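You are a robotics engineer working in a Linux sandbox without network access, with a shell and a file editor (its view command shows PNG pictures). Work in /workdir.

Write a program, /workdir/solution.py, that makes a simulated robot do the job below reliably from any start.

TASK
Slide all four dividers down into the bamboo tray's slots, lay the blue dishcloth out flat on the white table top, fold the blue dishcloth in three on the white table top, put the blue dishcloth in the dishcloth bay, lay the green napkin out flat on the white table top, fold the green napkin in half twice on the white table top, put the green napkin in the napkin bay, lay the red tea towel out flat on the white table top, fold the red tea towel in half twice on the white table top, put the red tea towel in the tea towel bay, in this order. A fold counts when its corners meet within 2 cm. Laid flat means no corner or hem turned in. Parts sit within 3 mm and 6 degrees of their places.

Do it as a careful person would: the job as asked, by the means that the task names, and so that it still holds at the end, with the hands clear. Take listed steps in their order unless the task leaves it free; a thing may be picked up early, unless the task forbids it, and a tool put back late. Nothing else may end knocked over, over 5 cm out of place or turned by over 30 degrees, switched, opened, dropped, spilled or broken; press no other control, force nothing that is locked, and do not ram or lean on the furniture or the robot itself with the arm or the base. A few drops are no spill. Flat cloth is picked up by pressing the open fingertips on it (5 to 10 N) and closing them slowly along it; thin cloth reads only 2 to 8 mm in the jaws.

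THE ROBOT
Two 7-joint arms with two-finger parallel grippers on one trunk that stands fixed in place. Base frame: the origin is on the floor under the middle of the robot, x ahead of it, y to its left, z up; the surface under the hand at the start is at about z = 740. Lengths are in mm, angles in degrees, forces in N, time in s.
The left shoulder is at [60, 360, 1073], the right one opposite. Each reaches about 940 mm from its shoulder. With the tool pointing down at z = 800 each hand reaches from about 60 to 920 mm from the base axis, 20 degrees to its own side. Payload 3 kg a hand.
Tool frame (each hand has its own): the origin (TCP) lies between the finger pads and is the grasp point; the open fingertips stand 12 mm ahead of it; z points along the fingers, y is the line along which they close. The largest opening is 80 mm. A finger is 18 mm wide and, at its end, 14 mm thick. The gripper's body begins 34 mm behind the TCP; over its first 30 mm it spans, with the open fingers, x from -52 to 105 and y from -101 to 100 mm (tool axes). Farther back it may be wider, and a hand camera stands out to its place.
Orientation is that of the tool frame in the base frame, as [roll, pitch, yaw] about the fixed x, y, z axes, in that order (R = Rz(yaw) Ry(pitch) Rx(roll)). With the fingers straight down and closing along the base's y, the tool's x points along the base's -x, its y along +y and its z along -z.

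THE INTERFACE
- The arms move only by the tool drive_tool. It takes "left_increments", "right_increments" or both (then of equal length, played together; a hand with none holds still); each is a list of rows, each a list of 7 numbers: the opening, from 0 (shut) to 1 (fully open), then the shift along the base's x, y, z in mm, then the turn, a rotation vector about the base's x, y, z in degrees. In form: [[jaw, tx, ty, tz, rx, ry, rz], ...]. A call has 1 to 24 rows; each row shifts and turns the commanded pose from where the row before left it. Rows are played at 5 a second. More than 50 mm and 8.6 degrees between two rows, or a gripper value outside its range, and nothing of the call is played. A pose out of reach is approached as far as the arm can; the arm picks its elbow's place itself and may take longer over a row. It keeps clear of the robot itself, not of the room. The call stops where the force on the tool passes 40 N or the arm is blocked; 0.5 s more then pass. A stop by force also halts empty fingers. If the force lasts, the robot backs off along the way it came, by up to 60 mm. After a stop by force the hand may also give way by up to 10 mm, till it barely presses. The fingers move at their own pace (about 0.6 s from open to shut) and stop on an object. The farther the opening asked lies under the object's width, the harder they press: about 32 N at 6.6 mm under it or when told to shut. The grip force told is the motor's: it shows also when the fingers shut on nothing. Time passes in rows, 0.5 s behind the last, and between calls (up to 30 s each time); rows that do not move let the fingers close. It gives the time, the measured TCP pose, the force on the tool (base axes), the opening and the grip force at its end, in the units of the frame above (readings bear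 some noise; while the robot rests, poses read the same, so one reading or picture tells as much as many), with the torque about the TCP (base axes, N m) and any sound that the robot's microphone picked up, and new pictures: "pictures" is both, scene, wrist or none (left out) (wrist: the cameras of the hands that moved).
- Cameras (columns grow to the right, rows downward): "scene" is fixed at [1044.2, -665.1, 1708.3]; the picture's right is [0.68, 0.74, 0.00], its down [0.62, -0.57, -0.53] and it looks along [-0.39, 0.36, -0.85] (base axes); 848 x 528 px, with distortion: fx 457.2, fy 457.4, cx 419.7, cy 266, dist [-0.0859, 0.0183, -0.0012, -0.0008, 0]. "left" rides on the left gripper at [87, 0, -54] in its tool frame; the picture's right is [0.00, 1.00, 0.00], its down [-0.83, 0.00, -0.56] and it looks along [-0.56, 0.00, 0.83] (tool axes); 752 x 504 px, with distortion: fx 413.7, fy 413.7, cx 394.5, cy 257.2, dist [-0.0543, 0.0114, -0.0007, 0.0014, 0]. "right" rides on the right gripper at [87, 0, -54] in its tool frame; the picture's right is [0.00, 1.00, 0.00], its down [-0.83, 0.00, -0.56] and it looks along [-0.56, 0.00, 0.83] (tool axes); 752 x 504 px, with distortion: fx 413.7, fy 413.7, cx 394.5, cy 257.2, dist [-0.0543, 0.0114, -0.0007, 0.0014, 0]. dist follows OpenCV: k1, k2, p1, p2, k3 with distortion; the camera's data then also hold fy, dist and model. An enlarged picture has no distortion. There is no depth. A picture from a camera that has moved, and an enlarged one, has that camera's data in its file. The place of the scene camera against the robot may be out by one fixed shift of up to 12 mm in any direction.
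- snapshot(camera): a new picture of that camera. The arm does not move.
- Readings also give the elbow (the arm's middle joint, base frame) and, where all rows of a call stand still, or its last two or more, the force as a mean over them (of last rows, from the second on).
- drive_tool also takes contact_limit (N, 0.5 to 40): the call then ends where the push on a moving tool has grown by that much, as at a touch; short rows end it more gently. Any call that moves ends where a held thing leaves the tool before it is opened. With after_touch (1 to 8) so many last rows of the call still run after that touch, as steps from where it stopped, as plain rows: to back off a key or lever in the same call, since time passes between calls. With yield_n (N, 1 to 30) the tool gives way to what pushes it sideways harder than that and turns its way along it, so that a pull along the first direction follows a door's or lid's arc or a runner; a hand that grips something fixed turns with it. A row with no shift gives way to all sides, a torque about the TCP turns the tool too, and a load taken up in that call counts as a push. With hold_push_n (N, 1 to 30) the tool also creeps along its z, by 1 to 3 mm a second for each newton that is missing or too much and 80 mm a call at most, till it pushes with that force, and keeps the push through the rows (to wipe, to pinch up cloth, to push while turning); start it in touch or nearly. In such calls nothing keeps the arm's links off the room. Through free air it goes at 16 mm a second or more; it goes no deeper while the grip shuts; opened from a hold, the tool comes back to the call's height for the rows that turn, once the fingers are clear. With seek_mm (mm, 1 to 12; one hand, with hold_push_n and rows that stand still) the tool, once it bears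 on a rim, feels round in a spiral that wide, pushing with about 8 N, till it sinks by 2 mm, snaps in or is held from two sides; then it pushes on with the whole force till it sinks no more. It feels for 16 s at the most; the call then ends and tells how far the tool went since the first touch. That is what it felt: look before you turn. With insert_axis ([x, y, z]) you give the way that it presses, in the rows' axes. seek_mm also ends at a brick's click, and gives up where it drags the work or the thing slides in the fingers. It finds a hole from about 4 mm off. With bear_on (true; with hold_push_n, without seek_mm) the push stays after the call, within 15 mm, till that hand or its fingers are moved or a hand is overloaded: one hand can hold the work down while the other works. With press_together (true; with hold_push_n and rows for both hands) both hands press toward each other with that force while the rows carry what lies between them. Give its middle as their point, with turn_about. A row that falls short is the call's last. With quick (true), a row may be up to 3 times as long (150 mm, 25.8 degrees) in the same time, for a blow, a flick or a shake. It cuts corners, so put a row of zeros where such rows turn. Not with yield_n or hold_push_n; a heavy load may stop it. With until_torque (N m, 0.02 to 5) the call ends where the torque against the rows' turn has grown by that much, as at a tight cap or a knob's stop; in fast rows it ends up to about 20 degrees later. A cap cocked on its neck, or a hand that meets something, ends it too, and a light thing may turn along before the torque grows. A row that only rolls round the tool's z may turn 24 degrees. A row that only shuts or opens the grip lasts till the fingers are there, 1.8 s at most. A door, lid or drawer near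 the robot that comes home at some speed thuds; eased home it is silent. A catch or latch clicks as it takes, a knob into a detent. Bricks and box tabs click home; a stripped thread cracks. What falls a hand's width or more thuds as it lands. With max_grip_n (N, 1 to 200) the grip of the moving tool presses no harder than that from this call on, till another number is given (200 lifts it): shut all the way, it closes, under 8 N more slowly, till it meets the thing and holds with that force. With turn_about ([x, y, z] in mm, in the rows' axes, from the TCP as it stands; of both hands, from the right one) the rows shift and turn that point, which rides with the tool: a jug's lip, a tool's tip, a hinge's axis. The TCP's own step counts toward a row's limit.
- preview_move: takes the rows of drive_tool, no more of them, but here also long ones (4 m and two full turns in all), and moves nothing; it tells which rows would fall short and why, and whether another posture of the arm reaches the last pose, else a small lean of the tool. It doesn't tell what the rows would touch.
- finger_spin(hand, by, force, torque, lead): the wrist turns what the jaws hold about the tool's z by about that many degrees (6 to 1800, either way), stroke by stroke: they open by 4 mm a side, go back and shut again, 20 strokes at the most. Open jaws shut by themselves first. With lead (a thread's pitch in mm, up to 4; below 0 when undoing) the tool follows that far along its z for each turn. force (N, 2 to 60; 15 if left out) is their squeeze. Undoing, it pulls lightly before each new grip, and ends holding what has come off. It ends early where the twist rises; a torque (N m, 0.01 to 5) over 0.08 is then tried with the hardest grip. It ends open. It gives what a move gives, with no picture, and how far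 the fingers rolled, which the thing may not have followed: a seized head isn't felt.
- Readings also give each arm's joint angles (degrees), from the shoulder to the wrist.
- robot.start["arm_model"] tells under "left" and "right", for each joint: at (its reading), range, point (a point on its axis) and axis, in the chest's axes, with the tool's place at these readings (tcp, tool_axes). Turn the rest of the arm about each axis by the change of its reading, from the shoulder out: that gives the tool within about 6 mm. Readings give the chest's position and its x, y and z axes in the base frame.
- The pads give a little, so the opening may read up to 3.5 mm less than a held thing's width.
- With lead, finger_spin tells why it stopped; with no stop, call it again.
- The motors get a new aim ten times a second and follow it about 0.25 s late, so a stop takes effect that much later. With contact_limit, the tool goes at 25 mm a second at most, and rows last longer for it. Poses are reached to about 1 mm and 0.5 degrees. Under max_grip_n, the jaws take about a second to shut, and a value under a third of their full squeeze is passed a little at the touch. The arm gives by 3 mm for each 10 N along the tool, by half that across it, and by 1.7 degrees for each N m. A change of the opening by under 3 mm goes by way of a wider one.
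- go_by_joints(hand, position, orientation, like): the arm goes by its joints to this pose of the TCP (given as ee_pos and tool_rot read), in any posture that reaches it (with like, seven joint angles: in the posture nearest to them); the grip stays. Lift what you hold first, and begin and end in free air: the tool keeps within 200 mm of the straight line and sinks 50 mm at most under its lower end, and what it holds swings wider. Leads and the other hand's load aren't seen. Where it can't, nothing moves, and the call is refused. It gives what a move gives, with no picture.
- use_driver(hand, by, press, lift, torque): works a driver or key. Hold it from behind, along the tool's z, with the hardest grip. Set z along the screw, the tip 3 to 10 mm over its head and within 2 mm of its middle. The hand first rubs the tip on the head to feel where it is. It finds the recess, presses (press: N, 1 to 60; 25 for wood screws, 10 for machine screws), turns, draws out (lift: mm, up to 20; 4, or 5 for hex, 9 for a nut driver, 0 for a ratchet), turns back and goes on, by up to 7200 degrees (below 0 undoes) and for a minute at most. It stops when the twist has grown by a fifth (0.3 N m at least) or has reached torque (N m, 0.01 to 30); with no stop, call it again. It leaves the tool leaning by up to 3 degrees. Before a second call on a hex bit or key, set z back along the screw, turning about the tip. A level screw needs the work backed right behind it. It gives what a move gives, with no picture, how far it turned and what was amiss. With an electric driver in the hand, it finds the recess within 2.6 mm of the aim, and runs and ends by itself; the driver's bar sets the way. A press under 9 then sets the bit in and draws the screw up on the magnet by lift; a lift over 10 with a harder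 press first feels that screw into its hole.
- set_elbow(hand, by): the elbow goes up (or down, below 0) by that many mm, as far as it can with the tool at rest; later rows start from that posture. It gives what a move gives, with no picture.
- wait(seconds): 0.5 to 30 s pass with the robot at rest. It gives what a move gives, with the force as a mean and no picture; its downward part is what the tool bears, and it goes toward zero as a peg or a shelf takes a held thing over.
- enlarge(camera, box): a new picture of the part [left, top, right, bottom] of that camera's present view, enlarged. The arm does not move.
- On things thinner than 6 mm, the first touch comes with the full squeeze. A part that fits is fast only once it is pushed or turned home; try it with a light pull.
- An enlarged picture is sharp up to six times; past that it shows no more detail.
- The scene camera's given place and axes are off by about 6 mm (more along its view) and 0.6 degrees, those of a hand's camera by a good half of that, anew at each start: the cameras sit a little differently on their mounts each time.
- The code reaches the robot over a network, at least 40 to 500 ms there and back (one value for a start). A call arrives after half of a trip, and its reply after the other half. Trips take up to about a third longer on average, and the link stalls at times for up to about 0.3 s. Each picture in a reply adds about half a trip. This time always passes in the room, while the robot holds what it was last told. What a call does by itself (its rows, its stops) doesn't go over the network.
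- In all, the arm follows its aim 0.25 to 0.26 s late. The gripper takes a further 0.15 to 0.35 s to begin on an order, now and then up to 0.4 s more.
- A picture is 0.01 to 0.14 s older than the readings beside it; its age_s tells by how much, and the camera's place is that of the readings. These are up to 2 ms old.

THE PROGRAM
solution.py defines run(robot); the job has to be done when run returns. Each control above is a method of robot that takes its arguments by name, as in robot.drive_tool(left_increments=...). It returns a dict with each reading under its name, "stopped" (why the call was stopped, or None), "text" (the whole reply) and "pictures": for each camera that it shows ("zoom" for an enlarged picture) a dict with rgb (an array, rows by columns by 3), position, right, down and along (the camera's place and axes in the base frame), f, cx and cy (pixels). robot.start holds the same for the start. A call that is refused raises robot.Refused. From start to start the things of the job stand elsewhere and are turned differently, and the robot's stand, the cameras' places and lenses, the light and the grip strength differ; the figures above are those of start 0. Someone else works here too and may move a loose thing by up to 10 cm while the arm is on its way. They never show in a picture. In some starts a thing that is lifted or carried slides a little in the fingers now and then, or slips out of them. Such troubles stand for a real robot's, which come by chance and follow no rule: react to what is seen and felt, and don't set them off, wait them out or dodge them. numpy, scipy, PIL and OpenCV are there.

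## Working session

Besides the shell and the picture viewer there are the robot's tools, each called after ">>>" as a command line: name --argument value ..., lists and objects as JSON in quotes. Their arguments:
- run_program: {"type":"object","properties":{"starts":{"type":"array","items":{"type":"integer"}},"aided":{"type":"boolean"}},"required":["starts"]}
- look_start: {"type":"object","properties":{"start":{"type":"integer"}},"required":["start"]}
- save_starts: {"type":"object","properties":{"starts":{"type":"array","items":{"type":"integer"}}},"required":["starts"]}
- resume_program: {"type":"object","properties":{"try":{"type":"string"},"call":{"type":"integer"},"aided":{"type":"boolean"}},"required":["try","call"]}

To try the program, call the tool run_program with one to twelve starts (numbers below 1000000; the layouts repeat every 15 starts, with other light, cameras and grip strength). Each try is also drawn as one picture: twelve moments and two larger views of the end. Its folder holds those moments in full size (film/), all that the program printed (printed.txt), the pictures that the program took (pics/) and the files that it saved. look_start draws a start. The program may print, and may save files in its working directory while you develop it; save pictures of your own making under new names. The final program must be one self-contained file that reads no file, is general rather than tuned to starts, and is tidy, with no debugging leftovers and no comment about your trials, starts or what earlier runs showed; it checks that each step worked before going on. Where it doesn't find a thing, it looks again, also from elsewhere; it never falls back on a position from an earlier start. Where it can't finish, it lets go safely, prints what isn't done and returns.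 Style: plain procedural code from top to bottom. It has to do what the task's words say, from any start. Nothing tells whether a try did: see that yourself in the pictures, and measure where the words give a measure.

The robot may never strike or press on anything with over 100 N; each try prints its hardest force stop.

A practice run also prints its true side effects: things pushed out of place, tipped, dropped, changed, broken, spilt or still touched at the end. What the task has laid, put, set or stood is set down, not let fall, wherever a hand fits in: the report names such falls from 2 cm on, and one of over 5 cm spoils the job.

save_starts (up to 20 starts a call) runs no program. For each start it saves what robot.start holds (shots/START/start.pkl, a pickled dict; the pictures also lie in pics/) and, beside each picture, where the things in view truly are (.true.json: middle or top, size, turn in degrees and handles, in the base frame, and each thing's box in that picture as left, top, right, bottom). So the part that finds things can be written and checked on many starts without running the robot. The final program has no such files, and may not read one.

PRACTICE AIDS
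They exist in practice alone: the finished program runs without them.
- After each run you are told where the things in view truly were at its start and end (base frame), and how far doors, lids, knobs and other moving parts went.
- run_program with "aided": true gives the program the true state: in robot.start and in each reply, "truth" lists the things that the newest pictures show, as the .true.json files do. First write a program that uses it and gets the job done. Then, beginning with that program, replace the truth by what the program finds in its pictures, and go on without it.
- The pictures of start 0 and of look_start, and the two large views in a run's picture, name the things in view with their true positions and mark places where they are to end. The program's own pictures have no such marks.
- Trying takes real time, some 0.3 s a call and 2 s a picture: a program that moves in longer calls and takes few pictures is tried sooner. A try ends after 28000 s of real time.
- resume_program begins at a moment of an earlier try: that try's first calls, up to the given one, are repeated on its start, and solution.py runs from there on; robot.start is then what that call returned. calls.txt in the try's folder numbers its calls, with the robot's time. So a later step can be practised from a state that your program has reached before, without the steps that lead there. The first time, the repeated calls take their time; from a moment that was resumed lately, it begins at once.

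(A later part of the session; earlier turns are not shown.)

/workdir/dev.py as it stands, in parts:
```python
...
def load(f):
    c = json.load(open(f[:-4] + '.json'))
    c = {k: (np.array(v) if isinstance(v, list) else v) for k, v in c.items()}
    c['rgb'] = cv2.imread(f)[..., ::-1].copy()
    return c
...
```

```bash
cd /workdir && for k in 103 104 105 107; do echo "== $k"; sed -n '/CLOTH/,$p' runs/031_start$k/notes.txt | grep -v " short \| watch " | cut -c1-170 | head -60; done
```

```text
== 103
[78 191] CLOTH green napkin
[80 198] shot 1 aside green napkin area 21105 at [830.7 165.5] [104.6 177.9 202.9 121.1] [30.4 17.9]
[84 208] pinch {'left': [70, 754.0, 11.0]}
[91 225] shot 2 take (18, 60) 0.26 area 16403 at [912.4 385.4] [125.   89.9 155.5 146.4] [37.4 20.6]
[96 238] pinch {'left': [60, 752.2, 2.4]}
[99 250] shot 3 partner (18, 60) 0.86 area 32011 at [681.4  48.7] [154.1 190.8 196.3 278.2] [14.4 32. ]
[103 265] pinch {'right': [60, 753.5, 1.8]}
[106 271] stretched 296 335 [2.4, 1.8] 
[112 281] shot 4 partner (34, 42) 1.07 area 28783 at [730.4  42.3] [187.4 337.1 157.5 100.5] [26.3 14.6]
[116 295] pinch {'left': [42, 753.9, 3.4]}
[119 301] stretched 280 312 [2.2, 1.8] stopped in row 7 (left hand): the force on the tool changed by as much
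[124 312] shot 5 partner (34, 42) 1.07 area 28242 at [730.5  52.6] [195.1 344.6 164.8  83.5] [38.3 19.4]
[130 324] press_on missed [array([-10.5,   9.8, 107.3])]
[130 324] pinch {'left': [42, 862.3, 42.0]}
[135 331] shot 6 partner (34, 42) 1.07 area 28260 at [730.3  52.7] [196.7 344.1 164.1  83.1] [37.7 20. ]
[141 344] press_on missed [array([-12.5,  11.6, 108.7])]
[141 344] pinch {'left': [42, 863.7, 42.5]}
[146 351] shot 7 partner (34, 42) 1.07 area 28179 at [730.1  53.4] [193.8 342.1 164.7  83.9] [38.  17.6]
[152 363] press_on missed [array([-14.8,  12.4, 114.1])]
[152 363] pinch {'left': [42, 869.1, 41.9]}
[157 370] shot 8 partner (34, 42) 1.07 area 28249 at [730.4  52.9] [192.8 342.  166.   83.8] [38.  17.3]
[161 378] shot 9 take (18, 60) 0.46 area 28975 at [731.3  46.1] [164.4 333.6 173.9 101.7] [40.6 11.5]
[166 395] pinch {'left': [60, 752.2, 1.9], 'right': [60, 753.6, 2.4]}
[169 403] stretched 203 199 [1.9, 2.4] stopped in row 3 (left hand): the force on the tool changed by as much
[175 414] shot 10 take (34, 42) 0.30 area 18731 at [497.9  -4.4] [147.4 313.7 136.8 100.6] [24.8 41.7]
[179 429] pinch {'right': [42, 753.5, 3.3]}
[182 441] shot 11 partner (18, 60) 0.94 area 33393 at [676.2  33.2] [239.7 241.8 160.  158.9] [17.8 32. ]
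[186 455] pinch {'left': [60, 753.2, 2.3]}
[189 461] stretched 274 322 [2.1, 2.5] stopped in row 8 (left hand): the force on the tool changed by as much
[194 472] shot 12 partner (34, 42) 1.16 area 36555 at [786.9  55.5] [249.1 255.1 249.1 255.1] [113.3 160.4]
[200 486] pinch {'right': [42, 753.8, 2.0]}
[203 493] stretched 210 200 [2.1, 2.0] stopped in row 3 (right hand): the force on the tool changed by as muc
[209 505] shot 13 draw 0.73 area 45441 at [547.1  33.8] [174.8 244.1 200.9 239.6] [3.2 2.8]
[213 515] drawn {'left': array([86.2,  2. ,  0. ]), 'right': array([112.4,  -2. ,   0. ])} None
[215 520] shot 14 crumpled > flat area 62240 at [612.6  28. ] [249.2 247.2 250.9 249.6] [2.5 1.2]
[219 536] pinch {'left': [42, 753.5, 1.9], 'right': [42, 753.7, 3.8]}
[226 551] shot 15 flat > folded once area 31515 at [666.1  65.1] [124.5 252.3 126.3 251.3] [3.6 3. ]
[230 567] pinch {'left': [56, 755.9, 3.6], 'right': [56, 755.6, 3.8]}
[238 583] shot 16 folded once > crumpled area 17900 at [691.5 -29.5] [130.6 142.9 136.1 134.1] [16.9 20. ]
[239 585] shot 17 take (18, 60) 0.28 area 17757 at [691.6 -29.1] [130.8 144.3 135.3 131.5] [17.9 21.5]
[243 596] pinch {'right': [60, 753.6, 2.8]}
[247 611] shot 18 partner (18, 60) 0.91 area 12571 at [684.7 -47.9] [ 94.3 126.6 127.5 128.6] [20.3 28.1]
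[251 618] shot 19 take (18, 60) 0.22 area 13544 at [689.9 -49.6] [114.6 133.4 120.9 122.8] [20.3 27.5]
[255 632] pinch {'left': [60, 754.4, 2.5]}
[258 644] shot 20 partner (18, 60) 0.78 area 19830 at [693.6 107.7] [135.7 182.2 110.7 204.9] [10.1 17.2]
[263 656] pinch {'right': [60, 752.2, 2.6]}
[266 663] stretched 223 245 [2.5, 2.6] stopped in row 6 (left hand): the force on the tool changed by as much
[271 672] shot 21 partner (18, 60) 0.80 area 17734 at [765.6  38.9] [116.8 257.4 116.8 257.4] [45.1 56. ]
[271 672] CAPPED
== 104
[90 198] CLOTH red tea towel
[91 203] shot 1 take (18, 60) 0.19 area 17848 at [678.3 437.4] [106.1 254.3  58.5 220.1] [20.6 20.2]
[95 217] pinch {'left': [60, 753.9, 3.4]}
[99 231] shot 2 partner (18, 60) 0.82 area 34795 at [696.2 117.4] [202.9 237.8 185.3 260.3] [19.5 45.4]
[103 241] pinch {'right': [60, 753.5, 2.4]}
[106 248] stretched 346 435 [1.7, 2.4] 
[112 257] shot 3 partner (18, 60) 1.25 area 54033 at [724.8  57.4] [227.4 448.7 208.  178.1] [34.5 12.5]
[118 270] pinch {'left': [60, 752.3, 2.0]}
[121 277] stretched 220 221 [1.8, 2.4] stopped in row 3 (left hand): the force on the tool changed by as much
[128 288] shot 4 draw 0.84 area 81221 at [612.8  53.7] [308.1 269.6 327.1 241.4] [14.1  7.7]
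[132 298] drawn {'left': array([62.3,  2. ,  0. ]), 'right': array([91.4, -2. ,  0. ])} None
[134 302] shot 5 wait 1.02 area 98016 at [649.4  54.2] [374.  264.1 372.4 261.8] [4.5 5.5]
[136 314] shot 6 take (18, 60) 1.02 area 98047 at [649.3  54.1] [373.7 264.1 372.4 262.3] [4.7 6. ]
[140 331] pinch {'left': [60, 753.6, 3.0]}
[143 342] shot 7 partner (18, 60) 0.99 area 52451 at [676.3 110.3] [242.2 462.2 129.4 262. ] [32.9 56.9]
[148 352] pinch {'right': [60, 752.3, 2.7]}
[151 357] stretched 429 434 [1.7, 2.7] 
[156 366] shot 8 partner (18, 60) 1.22 area 53774 at [698.8  39.5] [224.8 458.1 239.5 142.7] [27.4 18.4]
[160 384] pinch {'left': [60, 752.0, 2.5]}
[163 391] stretched 223 237 [2.1, 2.7] stopped in row 5 (left hand): the force on the tool changed by as much
[170 404] shot 9 draw 0.81 area 78252 at [606.4  53.7] [309.8 267.2 301.5 244.9] [10.8 11. ]
[174 414] drawn {'left': array([90.7,  2. ,  0. ]), 'right': array([87.2, -2. ,  0. ])} None
[176 417] shot 10 wait 1.02 area 98219 at [649.3  63.1] [373.8 263.9 372.  263.3] [5.1 6.6]
[178 427] shot 11 take (18, 60) 1.02 area 98507 at [650.4  63. ] [374.5 264.2 372.5 263.9] [4.9 6.3]
[183 438] pinch {'left': [60, 753.4, 1.7]}
[186 451] shot 12 partner (18, 60) 0.99 area 37763 at [689.  74.] [120.6 326.2 134.4 415.6] [25.3 28.5]
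[190 463] pinch {'right': [60, 753.7, 2.7]}
[193 468] stretched 424 435 [1.7, 2.7] 
[198 478] shot 13 partner (18, 60) 0.99 area 57666 at [699.   37.5] [217.4 450.9 217.4 450.9] [102.7 143.5]
[206 493] pinch {'right': [60, 754.2, 9.0]}
[209 501] stretched 214 240 [1.7, 9.6] stopped in row 6 (left hand): the force on the tool changed by as much
[216 514] shot 14 draw 0.69 area 66790 at [598.4  26.4] [326.8 275.3 265.7 183.2] [36.1 14.8]
[220 524] drawn {'left': array([136.1,   2. ,   0. ]), 'right': array([71.5, -2. ,  0. ])} None
[222 529] shot 15 wait 1.01 area 97406 at [648.4  47.9] [367.7 257.8 373.3 268.7] [6.  4.6]
[224 540] shot 16 take (18, 60) 1.01 area 97520 at [648.8  48.1] [367.1 257.9 374.2 269. ] [6.4 4.5]
[229 549] pinch {'left': [60, 753.6, 1.5]}
[232 562] shot 17 partner (18, 60) 1.00 area 56299 at [666.8 125.7] [241.4 252.3 174.2 431.7] [31.8 46.7]
[236 576] pinch {'right': [60, 753.7, 2.7]}
[239 582] stretched 417 434 [0.9, 2.7] 
[244 591] shot 18 partner (18, 60) 1.00 area 55787 at [711.7  47.6] [212.8 421.3 190.8 209.6] [35.7  2.6]
[248 600] pinch {'right': [60, 753.5, 2.2]}
[251 606] stretched 345 351 [0.9, 2.3] stopped in row 4 (right hand): the force on the tool changed by as muc
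[257 617] shot 19 draw 0.82 area 78995 at [562.1  42.8] [214.2 368.3 218.5 360.9] [13.2  6.2]
[261 625] drawn {'left': array([76.5,  2. ,  0. ]), 'right': array([82.9, -2. ,  0. ])} None
[263 628] shot 20 crumpled > flat area 98749 at [609.6  41.2] [264.9 369.5 266.2 374. ] [2.6 1.5]
[267 642] pinch {'left': [42, 753.8, 2.4], 'right': [42, 753.9, 2.7]}
[274 655] shot 21 flat > folded once area 49015 at [665.6  66.1] [131.1 373.6 131.6 373. ] [3.6 3.8]
[278 669] pinch {'left': [56, 757.6, 6.4], 'right': [56, 756.3, 8.1]}
[283 679] CAPPED
== 105
[90 205] CLOTH blue dishcloth
[92 212] shot 1 aside green napkin area 16001 at [803.4  96.8] [126.8 203.8 126.8 203.8] [63.4 64.3]
[96 223] pinch {'left': [70, 756.3, 2.1]}
[103 238] shot 2 take (18, 60) 0.44 area 27693 at [539.6 104. ] [230.9 213.5 148.1 108.7] [21.6 27.1]
[109 250] pinch {'right': [60, 752.2, 3.0]}
[112 261] shot 3 partner (18, 60) 0.77 area 26887 at [672.  -64.8] [165.3 276.7 165.3 276.7] [78.1 87.1]
[116 270] pinch {'left': [60, 752.3, 4.8]}
[119 278] stretched 282 335 [3.9, 2.8] 
[125 288] shot 4 partner (34, 42) 1.15 area 31124 at [732.1 -54.1] [157.3 343.9 157.3 343.9] [ 73.5 104.5]
[129 303] pinch {'right': [42, 756.9, 6.4]}
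[132 309] stretched 302 329 [3.9, 5.9] stopped in row 5 (left hand): the force on the tool changed by as much
[137 320] shot 5 partner (34, 42) 1.15 area 28788 at [732.3 -53.1] [161.3 343.8 161.3 343.8] [ 80.4 111.5]
[141 334] pinch {'right': [42, 757.3, 6.2]}
[144 341] stretched 302 331 [3.9, 4.7] stopped in row 5 (right hand): the force on the tool changed by as muc
[149 352] shot 6 partner (34, 42) 1.15 area 28508 at [731.1 -52.5] [160.9 346.6 160.9 346.6] [ 80.1 116.6]
[153 362] pinch {'right': [42, 758.1, 4.5]}
[156 368] stretched 301 332 [3.9, 4.4] stopped in row 5 (right hand): the force on the tool changed by as muc
[161 378] shot 7 partner (34, 42) 1.15 area 27994 at [733.2 -51.2] [159.6 347.9 159.6 347.9] [ 79.8 116.2]
[165 392] pinch {'right': [42, 756.4, 7.1]}
[168 398] stretched 300 336 [3.9, 6.5] 
[173 408] shot 8 partner (34, 42) 1.15 area 29459 at [803.9 -38.9] [207.8 269.9 207.8 269.9] [103.4 153.5]
[177 420] pinch {'right': [42, 756.4, 5.4]}
[180 426] stretched 288 333 [3.9, 5.3] 
[185 437] shot 9 partner (34, 42) 1.15 area 29111 at [733.7 -55.6] [162.8 347.4 162.8 347.4] [ 81.  118.8]
[191 449] press_on missed [array([-18.7, -15.1, 119. ])]
[191 449] pinch {'right': [42, 874.0, 42.0]}
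[196 456] shot 10 partner (34, 42) 1.15 area 29150 at [733.5 -54.2] [162.7 348.9 162.7 348.9] [ 81.3 118.6]
[202 468] press_on missed [array([-20.6, -16.6, 120.3])]
[202 468] pinch {'right': [42, 875.3, 41.8]}
[207 476] shot 11 partner (34, 42) 1.15 area 29200 at [734.1 -55. ] [163.5 348.5 163.5 348.5] [ 80.8 119.2]
[211 492] pinch {'right': [42, 756.8, 4.9]}
[214 497] stretched 303 333 [4.0, 4.7] 
[219 508] shot 12 partner (34, 42) 1.15 area 27529 at [730.4 -56.3] [158.5 352.9 158.5 352.9] [ 79.2 117.2]
[223 523] pinch {'right': [42, 756.7, 6.0]}
[226 530] stretched 303 333 [4.0, 4.4] 
[231 540] shot 13 partner (34, 42) 1.15 area 28264 at [739.1 -55.1] [162.  345.6 162.  345.6] [ 80.3 115.1]
[235 553] pinch {'right': [42, 755.9, 8.1]}
[238 560] stretched 295 330 [4.0, 7.6] stopped in row 6 (right hand): the force on the tool changed by as muc
[243 571] shot 14 partner (34, 42) 1.15 area 27526 at [729.9 -59.6] [156.9 355.2 156.9 355.2] [ 77.6 120.8]
[249 584] press_on missed [array([-18. , -14.5, 118.9])]
[249 584] pinch {'right': [42, 873.9, 41.8]}
[254 592] shot 15 partner (34, 42) 1.15 area 27562 at [730.1 -59.7] [157.  354.6 157.  354.6] [ 77.7 120.1]
[260 603] press_on missed [array([-19.8, -16.3, 122.3])]
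[260 603] pinch {'right': [42, 877.3, 41.6]}
[265 611] shot 16 partner (34, 42) 1.15 area 27586 at [729.8 -59. ] [156.9 356.4 156.9 356.4] [ 77.7 121.8]
[271 621] press_on missed [array([-19.9, -16.2, 126.8])]
[271 621] pinch {'right': [42, 881.8, 41.5]}
[276 628] shot 17 partner (34, 42) 1.15 area 27640 at [730.1 -60.6] [157.2 354.4 157.2 354.4] [ 78.  119.9]
[280 636] shot 18 take (18, 60) 0.46 area 29015 at [731.9 -57.9] [162.2 358.4 162.2 358.4] [ 80.8 121.7]
[285 649] pinch {'left': [60, 756.1, 6.9], 'right': [60, 752.3, 2.8]}
[288 656] stretched 211 207 [5.8, 2.2] stopped in row 3 (left hand): the force on the tool changed by as much
[294 669] shot 19 take (34, 42) 0.41 area 25592 at [490.   20.8] [140.9 338.8 140.9 338.8] [ 69.5 102. ]
[298 685] pinch {'left': [42, 755.4, 7.5]}
[299 691] CAPPED
== 107
[130 304] CLOTH red tea towel
[131 309] shot 1 take (18, 60) 0.22 area 21179 at [700.  312.1] [174.8 191.8 174.8 191.8] [71.3 98.4]
[135 323] pinch {'left': [60, 754.7, 3.3]}
[139 338] shot 2 partner (18, 60) 0.61 area 36535 at [694.7  32.3] [161.6 304.3 151.7 358.7] [36.5 71.7]
[143 352] pinch {'right': [60, 753.5, 2.6]}
[146 359] stretched 340 390 [3.1, 2.6] stopped in row 9 (right hand): the force on the tool changed by as muc
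[152 370] shot 3 partner (18, 60) 1.21 area 38649 at [721.9 -40.8] [188.3 391.  188.3 391. ] [ 93.5 112.7]
[156 389] pinch {'left': [60, 752.3, 2.2]}
[159 396] stretched 221 230 [2.0, 2.6] stopped in row 4 (left hand): the force on the tool changed by as much
[166 410] shot 4 draw 0.82 area 79256 at [609.4 -50.8] [317.9 273.1 320.4 228.4] [ 9.9 13.6]
[170 420] drawn {'left': array([67.8,  2. ,  0. ]), 'right': array([91.3, -2. ,  0. ])} None
[172 424] shot 5 wait 1.04 area 100313 at [644.2 -67.5] [370.1 267.4 393.8 262.6] [38.  21.4]
[174 436] shot 6 take (18, 60) 1.03 area 99321 at [647.  -67.3] [375.4 267.  377.5 262.4] [ 6.5 10. ]
[178 450] pinch {'right': [60, 754.4, 2.9]}
[181 462] shot 7 partner (18, 60) 0.21 area 50180 at [ 649.1 -113.3] [220.2 133.5 278.9 500.4] [32.9 96.9]
[186 476] pinch {'left': [60, 752.1, 2.2]}
[189 483] stretched 376 434 [2.2, 2.9] 
[194 493] shot 8 partner (18, 60) 1.19 area 52431 at [720.5 -34. ] [224.  398.6 224.  398.6] [ 97.4 137.3]
[200 504] press_on missed [array([ -6.4, -10.4,  95.8])]
[200 504] pinch {'right': [60, 850.8, 59.4]}
[205 512] shot 9 partner (18, 60) 1.19 area 52824 at [720.3 -31.4] [227.4 402.1 227.4 402.1] [ 97.4 138.3]
[210 526] pinch {'right': [60, 753.0, 3.2]}
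[213 534] stretched 358 408 [2.2, 3.2] stopped in row 10 (right hand): the force on the tool changed by as mu
[218 544] shot 10 partner (18, 60) 1.19 area 48349 at [722.4 -49.3] [193.4 403.4 216.5 174.5] [25.3 37.3]
[224 567] pinch {'right': [60, 752.4, 2.6]}
[227 574] stretched 220 243 [2.1, 2.6] stopped in row 6 (left hand): the force on the tool changed by as much
[234 587] shot 11 draw 0.82 area 78773 at [605.5 -33. ] [324.2 264.7 286.9 255.6] [11.1 13.4]
[238 597] drawn {'left': array([107.8,   2. ,   0. ]), 'right': array([74.5, -2. ,  0. ])} None
[240 601] shot 12 wait 1.02 area 98457 at [645.6 -27. ] [374.6 264.9 374.2 262.4] [ 9.9 13.1]
[242 612] shot 13 take (18, 60) 1.03 area 98698 at [646.2 -26.2] [375.2 265.4 375.4 262. ] [ 9.8 13.2]
[246 631] pinch {'left': [60, 754.1, 3.0], 'right': [60, 755.5, 2.9]}
[249 638] stretched 246 249 [2.4, 2.9] stopped in row 4 (left hand): the force on the tool changed by as much
[256 651] shot 14 draw 0.84 area 81190 at [610.5 -62.4] [300.2 266.2 318.  259.7] [4.6 6.6]
[260 660] drawn {'left': array([73.7,  2. ,  0. ]), 'right': array([93., -2.,  0.])} None
[262 664] shot 15 wait 1.04 area 100119 at [642.8 -80.1] [341.2 266.1 436.8 282.5] [38.8 35.1]
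[264 675] shot 16 take (18, 60) 1.02 area 98502 at [650.2 -79.7] [373.5 265.1 372.7 263.6] [3.5 4.9]
[268 688] pinch {'right': [60, 753.5, 2.1]}
[271 701] shot 17 partner (18, 60) 1.00 area 42141 at [648.4 -65.6] [233.  232.7 132.3 513. ] [35.4 40.7]
[277 712] pinch {'left': [60, 752.5, 2.6]}
[280 718] stretched 436 434 [3.0, 2.1] 
[285 727] shot 18 partner (18, 60) 1.17 area 53751 at [712.8 -35.4] [218.4 441.  218.3 173.2] [24.7 14.9]
[289 743] pinch {'right': [60, 753.7, 2.7]}
[292 751] stretched 304 315 [3.1, 2.7] stopped in row 5 (right hand): the force on the tool changed by as muc
[301 774] shot 19 take (18, 60) 0.02 area 2135 at [379.5 -41. ] [ 20.  142.6  20.  142.6] [ 9.7 15.2]
[305 784] CAPPED
```

```bash
cd /workdir && grep -h "watch \(lifted\|down\)" runs/031_start{100,103,104}/notes.txt; ls runs/031_start100/*.png runs/031_start103/*.png runs/031_start104/*.png | tr '\n' ' '; cat mont.py
```

```text
[269 610] watch lifted 4 [2.2, 2.1]
[271 613] watch down 5 [2.2, 2.1]
[280 639] watch lifted 6 [3.2, 2.6]
[282 643] watch down 7 [3.6, 2.6]
[221 541] watch lifted 8 [1.9, 2.2]
[223 545] watch down 9 [1.9, 2.2]
[232 571] watch lifted 10 [3.5, 1.9]
[235 576] watch down 11 [3.7, 1.9]
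[269 647] watch lifted 13 [2.4, 2.5]
[271 650] watch down 14 [2.4, 2.5]
[280 673] watch lifted 15 [3.3, 3.6]
runs/031_start100/f10.png runs/031_start100/f11.png runs/031_start100/f12.png runs/031_start100/film.png runs/031_start100/r01.png runs/031_start100/r02.png runs/031_start100/r03.png runs/031_start100/r04.png runs/031_start100/r05.png runs/031_start100/r06.png runs/031_start100/r07.png runs/031_start100/r08.png runs/031_start100/r09.png runs/031_start100/r13.png runs/031_start100/r14.png runs/031_start100/r15.png runs/031_start100/r16.png runs/031_start100/r17.png runs/031_start100/z01.png runs/031_start100/z02.png runs/031_start100/z03.png runs/031_start100/z04.png runs/031_start100/z05.png runs/031_start100/z06.png runs/031_start100/z07.png runs/031_start100/z08.png runs/031_start100/z09.png runs/031_start100/z10.png runs/031_start100/z11.png runs/031_start103/f14.png runs/031_start103/f15.png runs/031_start103/f16.png runs/031_start103/film.png runs/031_start103/r01.png runs/031_start103/r02.png runs/031_start103/r03.png runs/031_start103/r04.png runs/031_start103/r05.png runs/031_start103/r06.png runs/031_start103/r07.png runs/031_start103/r08.png runs/031_start103/r09.png runs/031_start103/r10.png runs/031_start103/r11.png runs/031_start103/r12.png runs/031_start103/r13.png runs/031_start103/r17.png runs/031_start103/r18.png runs/031_start103/r19.png runs/031_start103/r20.png runs/031_start103/r21.png runs/031_start103/z01.png runs/031_start103/z02.png runs/031_start103/z03.png runs/031_start103/z04.png runs/031_start103/z05.png runs/031_start103/z06.png runs/031_start103/z07.png runs/031_start103/z08.png runs/031_start103/z09.png runs/031_start103/z10.png runs/031_start103/z11.png runs/031_start103/z12.png runs/031_start104/f20.png runs/031_start104/f21.png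 runs/031_start104/film.png runs/031_start104/r01.png runs/031_start104/r02.png runs/031_start104/r03.png runs/031_start104/r04.png runs/031_start104/r05.png runs/031_start104/r06.png runs/031_start104/r07.png runs/031_start104/r08.png runs/031_start104/r09.png runs/031_start104/r10.png runs/031_start104/r11.png runs/031_start104/r12.png runs/031_start104/r13.png runs/031_start104/r14.png runs/031_start104/r15.png runs/031_start104/r16.png runs/031_start104/r17.png runs/031_start104/r18.png runs/031_start104/r19.png runs/031_start104/z01.png runs/031_start104/z02.png runs/031_start104/z03.png runs/031_start104/z04.png runs/031_start104/z05.png runs/031_start104/z06.png runs/031_start104/z07.png runs/031_start104/z08.png runs/031_start104/z09.png runs/031_start104/z10.png runs/031_start104/z11.png runs/031_start104/z12.png runs/031_start104/z13.png runs/031_start104/z14.png runs/031_start104/z15.png import sys, cv2, numpy as np
def mont(files, out, cols=2, w=752, label=True):
    ims=[]
    for f in files:
        im=cv2.imread(f) if isinstance(f,str) else f
        h=int(round(im.shape[0]*w/im.shape[1]))
        im=cv2.resize(im,(w,h),interpolation=cv2.INTER_AREA)
        if label and isinstance(f,str): cv2.putText(im,f.split('/')[-1][:-4],(4,14),0,0.5,(0,255,255),1)
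        ims.append(im)
    H=max(i.shape[0] for i in ims)
    ims=[cv2.copyMakeBorder(i,0,H-i.shape[0],0,0,0) for i in ims]
    while len(ims)%cols: ims.append(np.zeros_like(ims[0]))
    cv2.imwrite(out,np.vstack([np.hstack(ims[k:k+cols]) for k in range(0,len(ims),cols)]))
if __name__=='__main__':
    mont(sys.argv[3:], 'tmp/m.png', int(sys.argv[1]), int(sys.argv[2]))
```

```bash
cd /workdir && python3 mont.py 4 440 runs/031_start100/{f11,z06,z07,f12}.png runs/031_start103/{f15,z10,z11,f16}.png runs/031_start104/{f21,z13,z14,z15}.png
```

```text
(no output)
```

View /workdir/tmp/m.png

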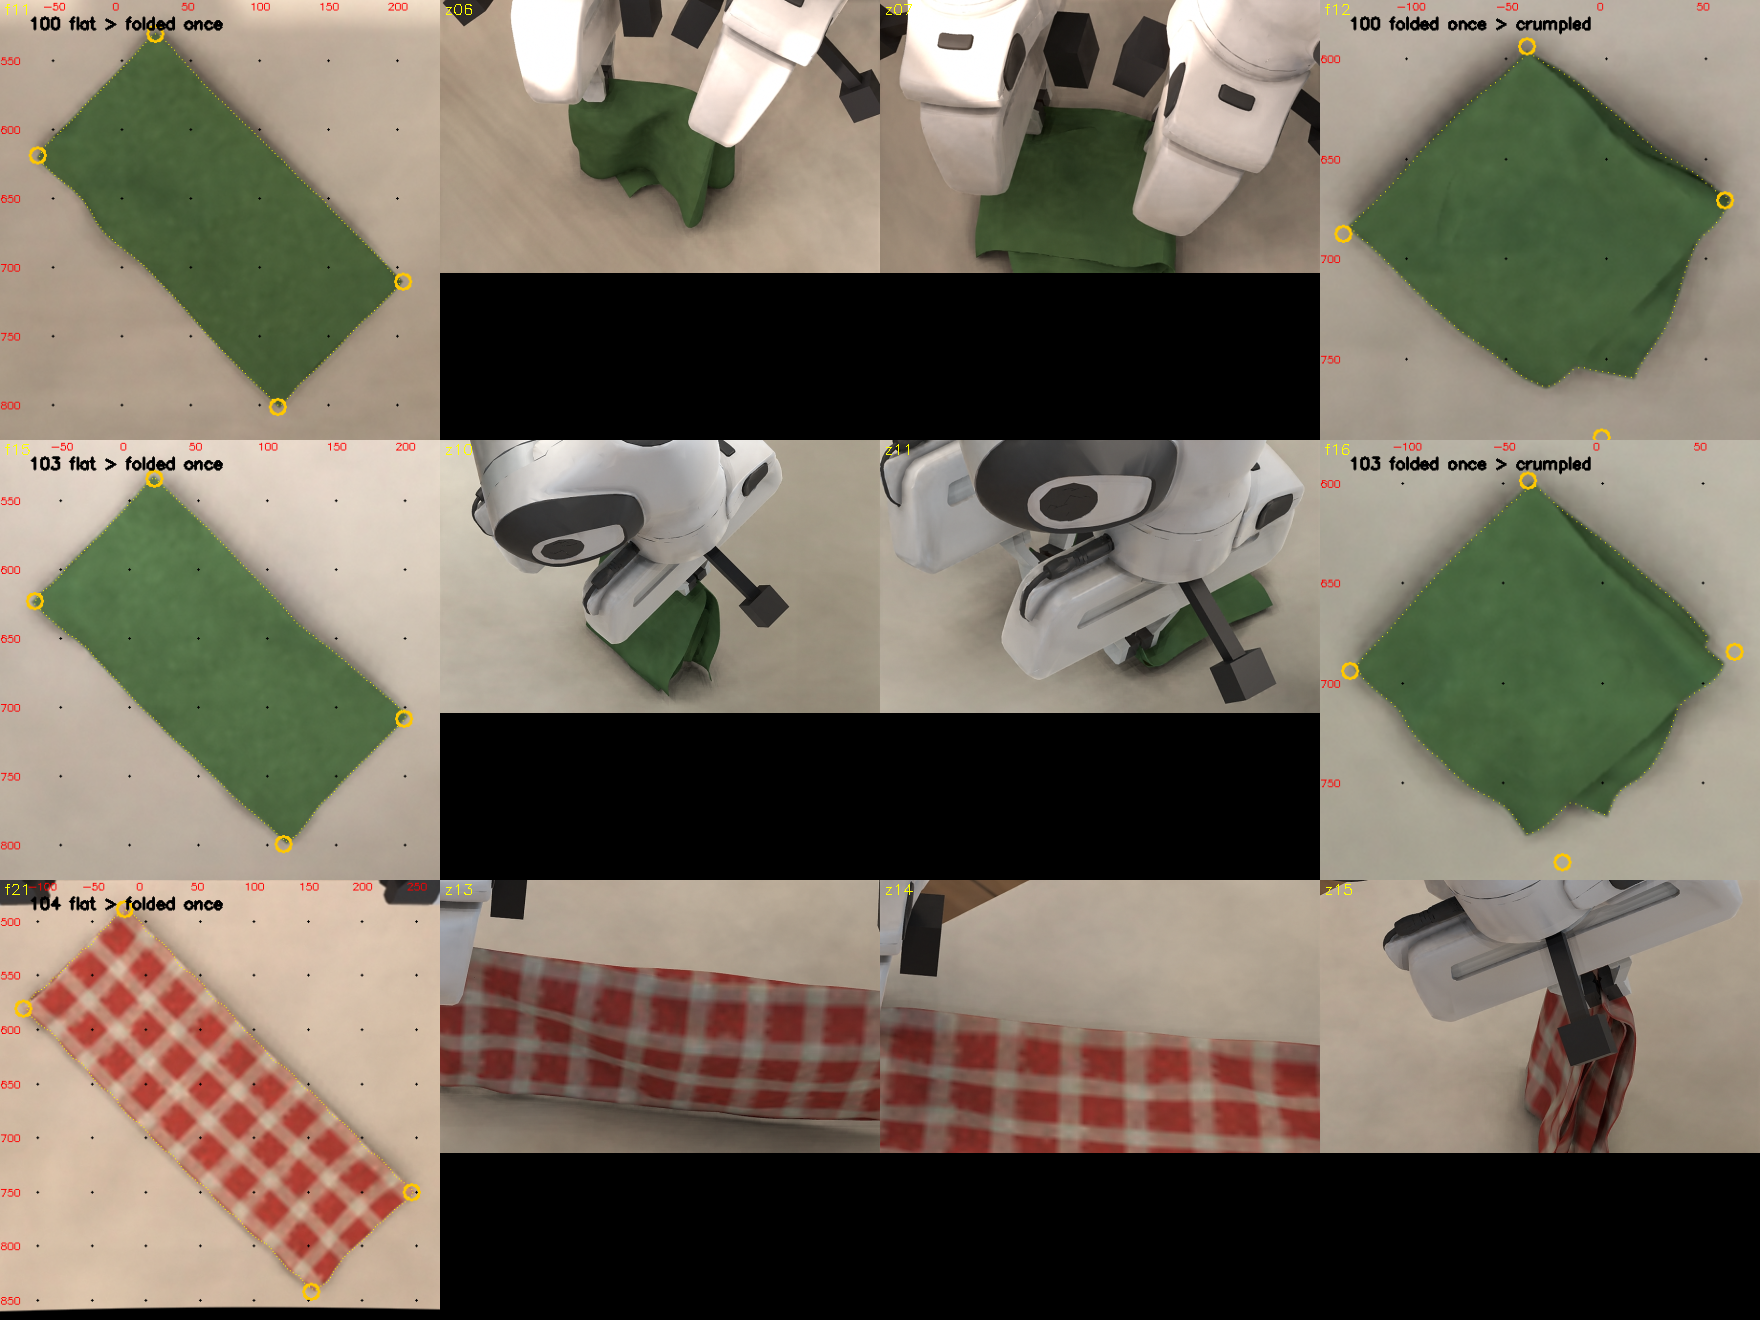

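```bash
cd /workdir && for k in 97 99 100 101 102 103 105 106 107; do echo "== $k"; grep -h "watch \(taut\|laid\)\|stretched" runs/031_start$k/notes.txt | awk '{ if ($3=="stretched") printf "S %s>%s ", $4,$5; else printf "%s:z%02d | ", $4,$5 }'; echo; done
```

```text
== 97
S 278>335 taut:z01 | S 190>211 taut:z02 | laid:z03 | 
== 99
S 288>334 taut:z01 | S 138>165 taut:z02 | S 128>143 taut:z03 | S 259>300 taut:z04 | S 191>211 taut:z05 | laid:z06 | 
== 100
S 270>337 taut:z01 | S 215>204 taut:z02 | laid:z03 | S 149>238 taut:z08 | laid:z09 | S 203>196 taut:z10 | laid:z11 | 
== 101
S 382>438 taut:z01 | S 309>324 taut:z02 | laid:z03 | 
== 102
S 311>333 taut:z01 | S 191>204 taut:z02 | laid:z03 | S 219>216 taut:z04 | laid:z05 | 
== 103
S 296>335 taut:z01 | S 280>312 taut:z02 | S 203>199 taut:z03 | laid:z04 | S 274>322 taut:z05 | S 210>200 taut:z06 | laid:z07 | S 223>245 taut:z12 | 
== 105
S 282>335 taut:z01 | S 302>329 taut:z02 | S 302>331 taut:z03 | S 301>332 taut:z04 | S 300>336 taut:z05 | S 288>333 taut:z06 | S 303>333 taut:z07 | S 303>333 taut:z08 | S 295>330 taut:z09 | S 211>207 taut:z10 | laid:z11 | 
== 106
S 251>300 taut:z01 | S 267>294 taut:z02 | S 201>264 taut:z03 | S 217>241 taut:z04 | S 215>232 taut:z05 | S 191>188 taut:z06 | laid:z07 | 
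== 107
S 340>390 taut:z01 | S 221>230 taut:z02 | laid:z03 | S 376>434 taut:z04 | S 358>408 taut:z05 | S 220>243 taut:z06 | laid:z07 | S 246>249 taut:z08 | laid:z09 | S 436>434 taut:z10 | S 304>315 taut:z11 | laid:z12 | 
```

```bash
cd /workdir && R=runs/031_start; python3 mont.py 4 440 ${R}97/z0{2,3}.png ${R}100/z0{2,3}.png ${R}100/z{10,11}.png ${R}101/z0{2,3}.png ${R}102/z0{2,3}.png ${R}103/z0{3,4}.png ${R}105/z{10,11}.png ${R}106/z0{6,7}.png ${R}107/z{11,12}.png ${R}99/z0{5,6}.png
```

```text
(no output)
```

View /workdir/tmp/m.png

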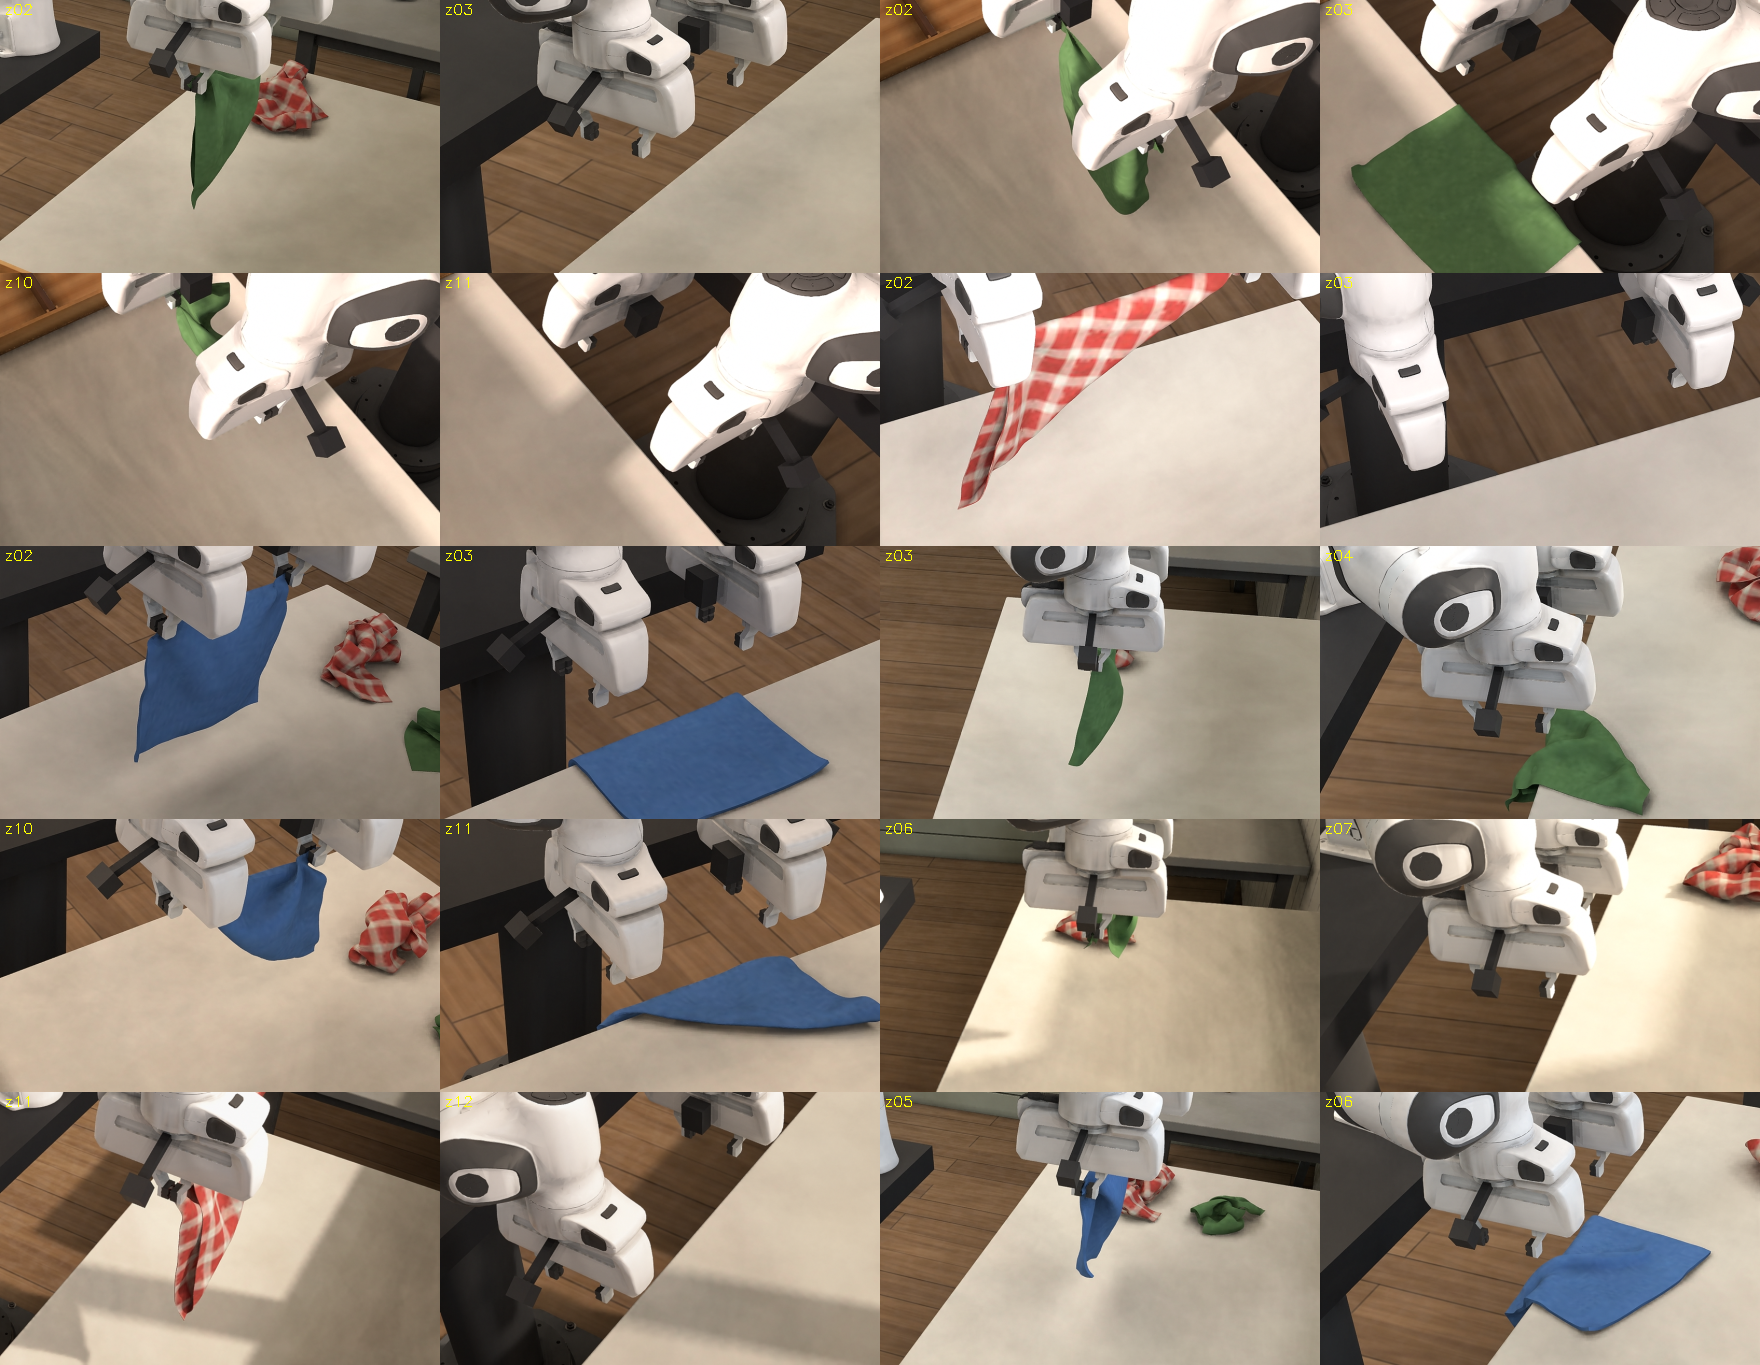

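```bash
cd /workdir && grep -l preview_move *.py old/*/*.py runs/*/calls.txt 2>/dev/null | head; grep -rh -A6 "preview" runs/00[1-9]*/printed.txt 2>/dev/null | head -40; ls runs | sed 's/_start.*//' | uniq -c | tr '\n' ' '
```

```text
exp2.py
fake2.py
runs/002_start0/calls.txt
runs/011_start57/calls.txt
runs/014_start53/calls.txt
      1 002       2 003       2 004       8 005       1 006      12 007      10 008      12 009      12 010      12 011      12 012      12 013       1 014      12 015       1 016       1 017       1 018       1 019       1 020       1 021       1 022       1 023       1 024       1 025       1 026      12 027       1 028       1 029       1 030      12 031 
```

```bash
cd /workdir && python3 - <<'E'
import json,glob
for k in range(15):
    c=json.load(open(glob.glob(f'shots/{k}/pics/*scene.json')[0]))
    print(k,[round(v) for v in c['position']],[round(v,2) for v in c['along']],round(c['f']))
E
cat fake4.py | head -120
```

```text
0 [1044, -665, 1708] [-0.39, 0.36, -0.85] 457
1 [883, 630, 1482] [-0.27, -0.7, -0.66] 475
2 [1363, -373, 1590] [-0.67, 0.14, -0.73] 625
3 [956, -816, 1543] [-0.34, 0.63, -0.7] 492
4 [903, -902, 1455] [-0.26, 0.69, -0.68] 461
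5 [1310, -525, 1527] [-0.63, 0.35, -0.69] 563
6 [1321, -192, 1660] [-0.64, 0.08, -0.77] 634
7 [1331, -528, 1544] [-0.64, 0.3, -0.71] 561
8 [1118, -528, 1742] [-0.4, 0.25, -0.88] 577
9 [1293, -612, 2022] [-0.43, 0.31, -0.85] 658
10 [1133, -1042, 1746] [-0.38, 0.61, -0.69] 610
11 [1218, -498, 1698] [-0.51, 0.31, -0.8] 538
12 [860, 622, 1517] [-0.24, -0.68, -0.69] 464
13 [1243, -465, 1630] [-0.57, 0.3, -0.76] 511
14 [1054, -623, 1663] [-0.39, 0.39, -0.83] 488
"""Kinematic dry run of the cloth stage on scripted outlines: catches crashes, rows out of reach and hands too close."""
import sys, os, glob, fake, numpy as np, dev, cv2
from scipy.spatial.transform import Rotation
os.makedirs('/workdir/tmp/dry', exist_ok=True); os.chdir('/workdir/tmp/dry')
ns = {}; dev.load_src(ns); dev.hooks(ns, False); st = ns['state']; h_ = ns['heading']
name = list(ns['CLOTHS'])[int(sys.argv[1])]; ty = float(sys.argv[2]); portrait = len(sys.argv) > 3
f = fake.Fake('/workdir/runs/027_start90', 0, lambda s, h: 3.0); d = f.drive_tool
taut = []
def drive(**kw):
    if kw.get('contact_limit') == 2.5:
        want = taut.pop(0); now = f.r['left_ee_pos'][1] - f.r['right_ee_pos'][1]; e = (want + 8 - now) / 2
        kw['left_increments'] = [[0, 0, e / 4, 0, 0, 0, 0]] * 4; kw['right_increments'] = [[0, 0, -e / 4, 0, 0, 0, 0]] * 4
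    for h in ('left', 'right'):
        p = np.array(f.r[h + '_ee_pos']); R = Rotation.from_euler('xyz', f.r[h + '_tool_rot'], degrees=True); worst = (0,); lean = (0,); low = (999,)
        for row in kw.get(h + '_increments', []):
            p = p + row[1:4]; R = Rotation.from_rotvec(row[4:], degrees=True) * R; M = R.as_matrix()
            m = ns['reach_margin'](h, p, M); l = round(np.degrees(np.arccos(np.clip(-M[2, 2], -1, 1))))
            if m < worst[0]: worst = (m, p.round(), l)
            if l > lean[0] and row[0] == 0: lean = (l, p.round())
            z = min((p + M @ c)[2] for c in [(x, y, -34) for x in (-32, 32) for y in (-100, 100)] + [(105, y, -34) for y in (-30, 30)])
            if z < low[0]: low = (round(z), p.round(), l)
        if worst[0] < -2: print('   OUT OF REACH', h, worst, sys._getframe(2).f_code.co_name)
        if lean[0] > 30: print('   lean', h, lean, sys._getframe(2).f_code.co_name)
        if low[0] < 755: print('   LOW BODY', h, low, sys._getframe(2).f_code.co_name)
    kw.pop('pictures', None); r = d(**kw); r['left_force'] = r['right_force'] = [0, 0, 7.]
    if kw.get('contact_limit') == 2.5: r['stopped'] = 'taut'
    return r
f.drive_tool = drive; f.wait = lambda **kw: f.r
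ns['begin'](f); st.update(edge=460, tray=np.array([752, ty, 740, 0, 0, 0.]), filled=[0, 1, 2, 3]); st['way round'] = 1; st['home'] = st['tray'].copy()
y0 = ns['work_place'](0)[1]
def poly(q):
    q = [np.array([*p[:2], 742.]) for p in q]; n = len(q)
    if np.cross(q[1] - q[0], q[2] - q[1])[2] < 0: q = q[::-1]
    o = np.vstack([np.linspace(q[i], q[(i + 1) % n], int(np.linalg.norm(q[i] - q[(i + 1) % n])), endpoint=False) for i in range(n)])
    return ns['ndimage'].gaussian_filter1d(o, 1.5, axis=0, mode='wrap'), np.zeros(len(o), bool)
def rect(c, a, la, lb):
    return poly([np.array([*c, 742.]) + sa * la / 2 * h_(a) + sb * lb / 2 * h_(a + 90) for sa, sb in ((-1, -1), (1, -1), (1, 1), (-1, 1))])
a, b = ns['CLOTHS'][name]['sides']; D = np.hypot(a, b); A, B = (b, a) if portrait else (a, b)
def holder(): return [h for h in ns['HANDS'] if ns['has_cloth'](h)][0]
def kite():
    h = holder(); p = ns['position'](h); t = -102 * ns['SIDE'][h]
    return poly([p, p + (D - 20) * h_(t), p + (a - 15) * h_(t + 35 * ns['SIDE'][h])])
def apex():
    h = holder(); p = ns['position'](h); t = -90 * ns['SIDE'][h]
    return poly([p, p + (D - 40) * h_(t), p + (b - 20) * h_(t - np.degrees(np.arctan2(a, b)) * ns['SIDE'][h])])
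taut += [D - 40, B - 35]
line = min(ns['bay_place'](name)[0], 735)
script = [lambda: rect((700, y0 + 300), 20, 110, 130), kite, apex, lambda: rect((455 + (A - 50) / 2, y0), 0, A - 50, B),
          lambda: rect(((533 if name[0] == 'b' else 478 if portrait else 490) + A / 2, y0), 1, A, B)]
if name[0] == 'b': script += [lambda: rect((575, y0), 0, 85, 250)] * 2 + [lambda: rect(ns['bay_place'](name)[:2], 0, 85, 250)]
else: script += [lambda: rect((665, y0 + 20), 45, b, a / 2)] + [lambda: rect((line - b / 4 * .707, y0 + 0.35 * b - 138 - b / 4 * .707), 45, b / 2, a / 2)] * 2 + [lambda: rect(ns['bay_place'](name)[:2], 90, b / 2, a / 2)]
it = iter(script); ns['outline_of'] = lambda *a: next(it)(); ns['view_of'] = lambda h: None; ns['locate_tray'] = lambda: 1
ns['holds'] = lambda *a: True
print(ns['put_away'](name), f.r['right_ee_pos'], st['tray'])
```

```bash
cd /workdir && grep -n -B3 -A8 preview exp2.py | head -70; ls runs/002_start0 runs/011_start57 runs/014_start53 | head -60; grep -c preview runs/011_start57/calls.txt runs/014_start53/calls.txt; grep -h -i -m6 "short\|would" runs/014_start53/notes.txt runs/002_start0/*.txt runs/011_start57/notes.txt | cut -c1-500
```

```text
7-        u = heading(axis); c = np.array([640., 0, 900])
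8-        Rs = {h: tool(axis - 90 - 90 * SIDE[h] + t, lean, axis + 90 + 90 * SIDE[h]) for h, t in zip(HANDS, (tl, tr))}
9-        go(both(*[way(h, c + SIDE[h] * 150 * u, Rs[h], 24, speed=400) for h in HANDS]))
10:        r = robot.r.preview_move(**{h + '_increments': [[0.3, *map(float, -SIDE[h] * 5 * u), 0, 0, 0]] * 22 for h in HANDS})
11-        print('probe', axis, lean, tl, tr, np.linalg.norm(position('left') - position('right')).round(), r['text'][:260])
12-def show(name, near, tag):
13-    view, outline, cut = see_cloth(name, near, 400)
14-    q = quadrangle_of(outline); state['n'] += 1
15-    print(tag, state['reply']['time'], 'area', round(area_of(outline)), side_lengths(q), np.array(departure(outline, q)), q[:, :2].ravel())
16-    cv2.imwrite('r%d.png' % state['n'], dev.draw(globals(), view, outline, [], q, '%d %s' % (state['k'], tag)))
17-    return outline, q
18-def run(robot):
runs/002_start0:
calls.txt
film
film.png
pics
printed.txt
solution.py

runs/011_start57:
calls.log
calls.txt
film
film.png
notes.txt
pics
printed.txt
r1.png
r2.png
r3.png
r4.png
r5.png
r6.png
r7.png
solution.py

runs/014_start53:
calls.log
calls.txt
film
film.png
notes.txt
pics
printed.txt
solution.py
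runs/011_start57/calls.txt:8
runs/014_start53/calls.txt:6
0 [992, -555, 790] right hand would fall short: row 1 (row 1: the arm is stretched; short by 175.0 mm and 0.0 degrees; no clear posture reaches the last pose from here)
0 [900, -555, 790] right hand would fall short: row 1 (row 1: the arm is stretched; short by 72.0 mm and 0.0 degrees; no clear posture reaches the last pose from here)
30 [992, -555, 790] right hand would fall short: row 1 (row 1: the arm is stretched; short by 85.0 mm and 4.0 degrees; no clear posture reaches the last pose from here)
45 [992, -555, 790] right hand would fall short: row 1 (row 1: the arm is stretched; short by 59.0 mm and 5.0 degrees; no clear posture reaches the last pose from here)
60 [992, -555, 790] right hand would fall short: row 1 (row 1: the arm is stretched; short by 53.0 mm and 5.0 degrees; no clear posture reaches the last pose from here)
[31] probe 170 0 0 0 209.0 left hand would fall short: row 11, 12, 13, 14, 15, 16, 17, 18, 19, 20, 21, 22 (row 11: the arm is stretched; short by 6.0 mm and 0.0 degrees; no clear posture reaches the last pose from here)
```

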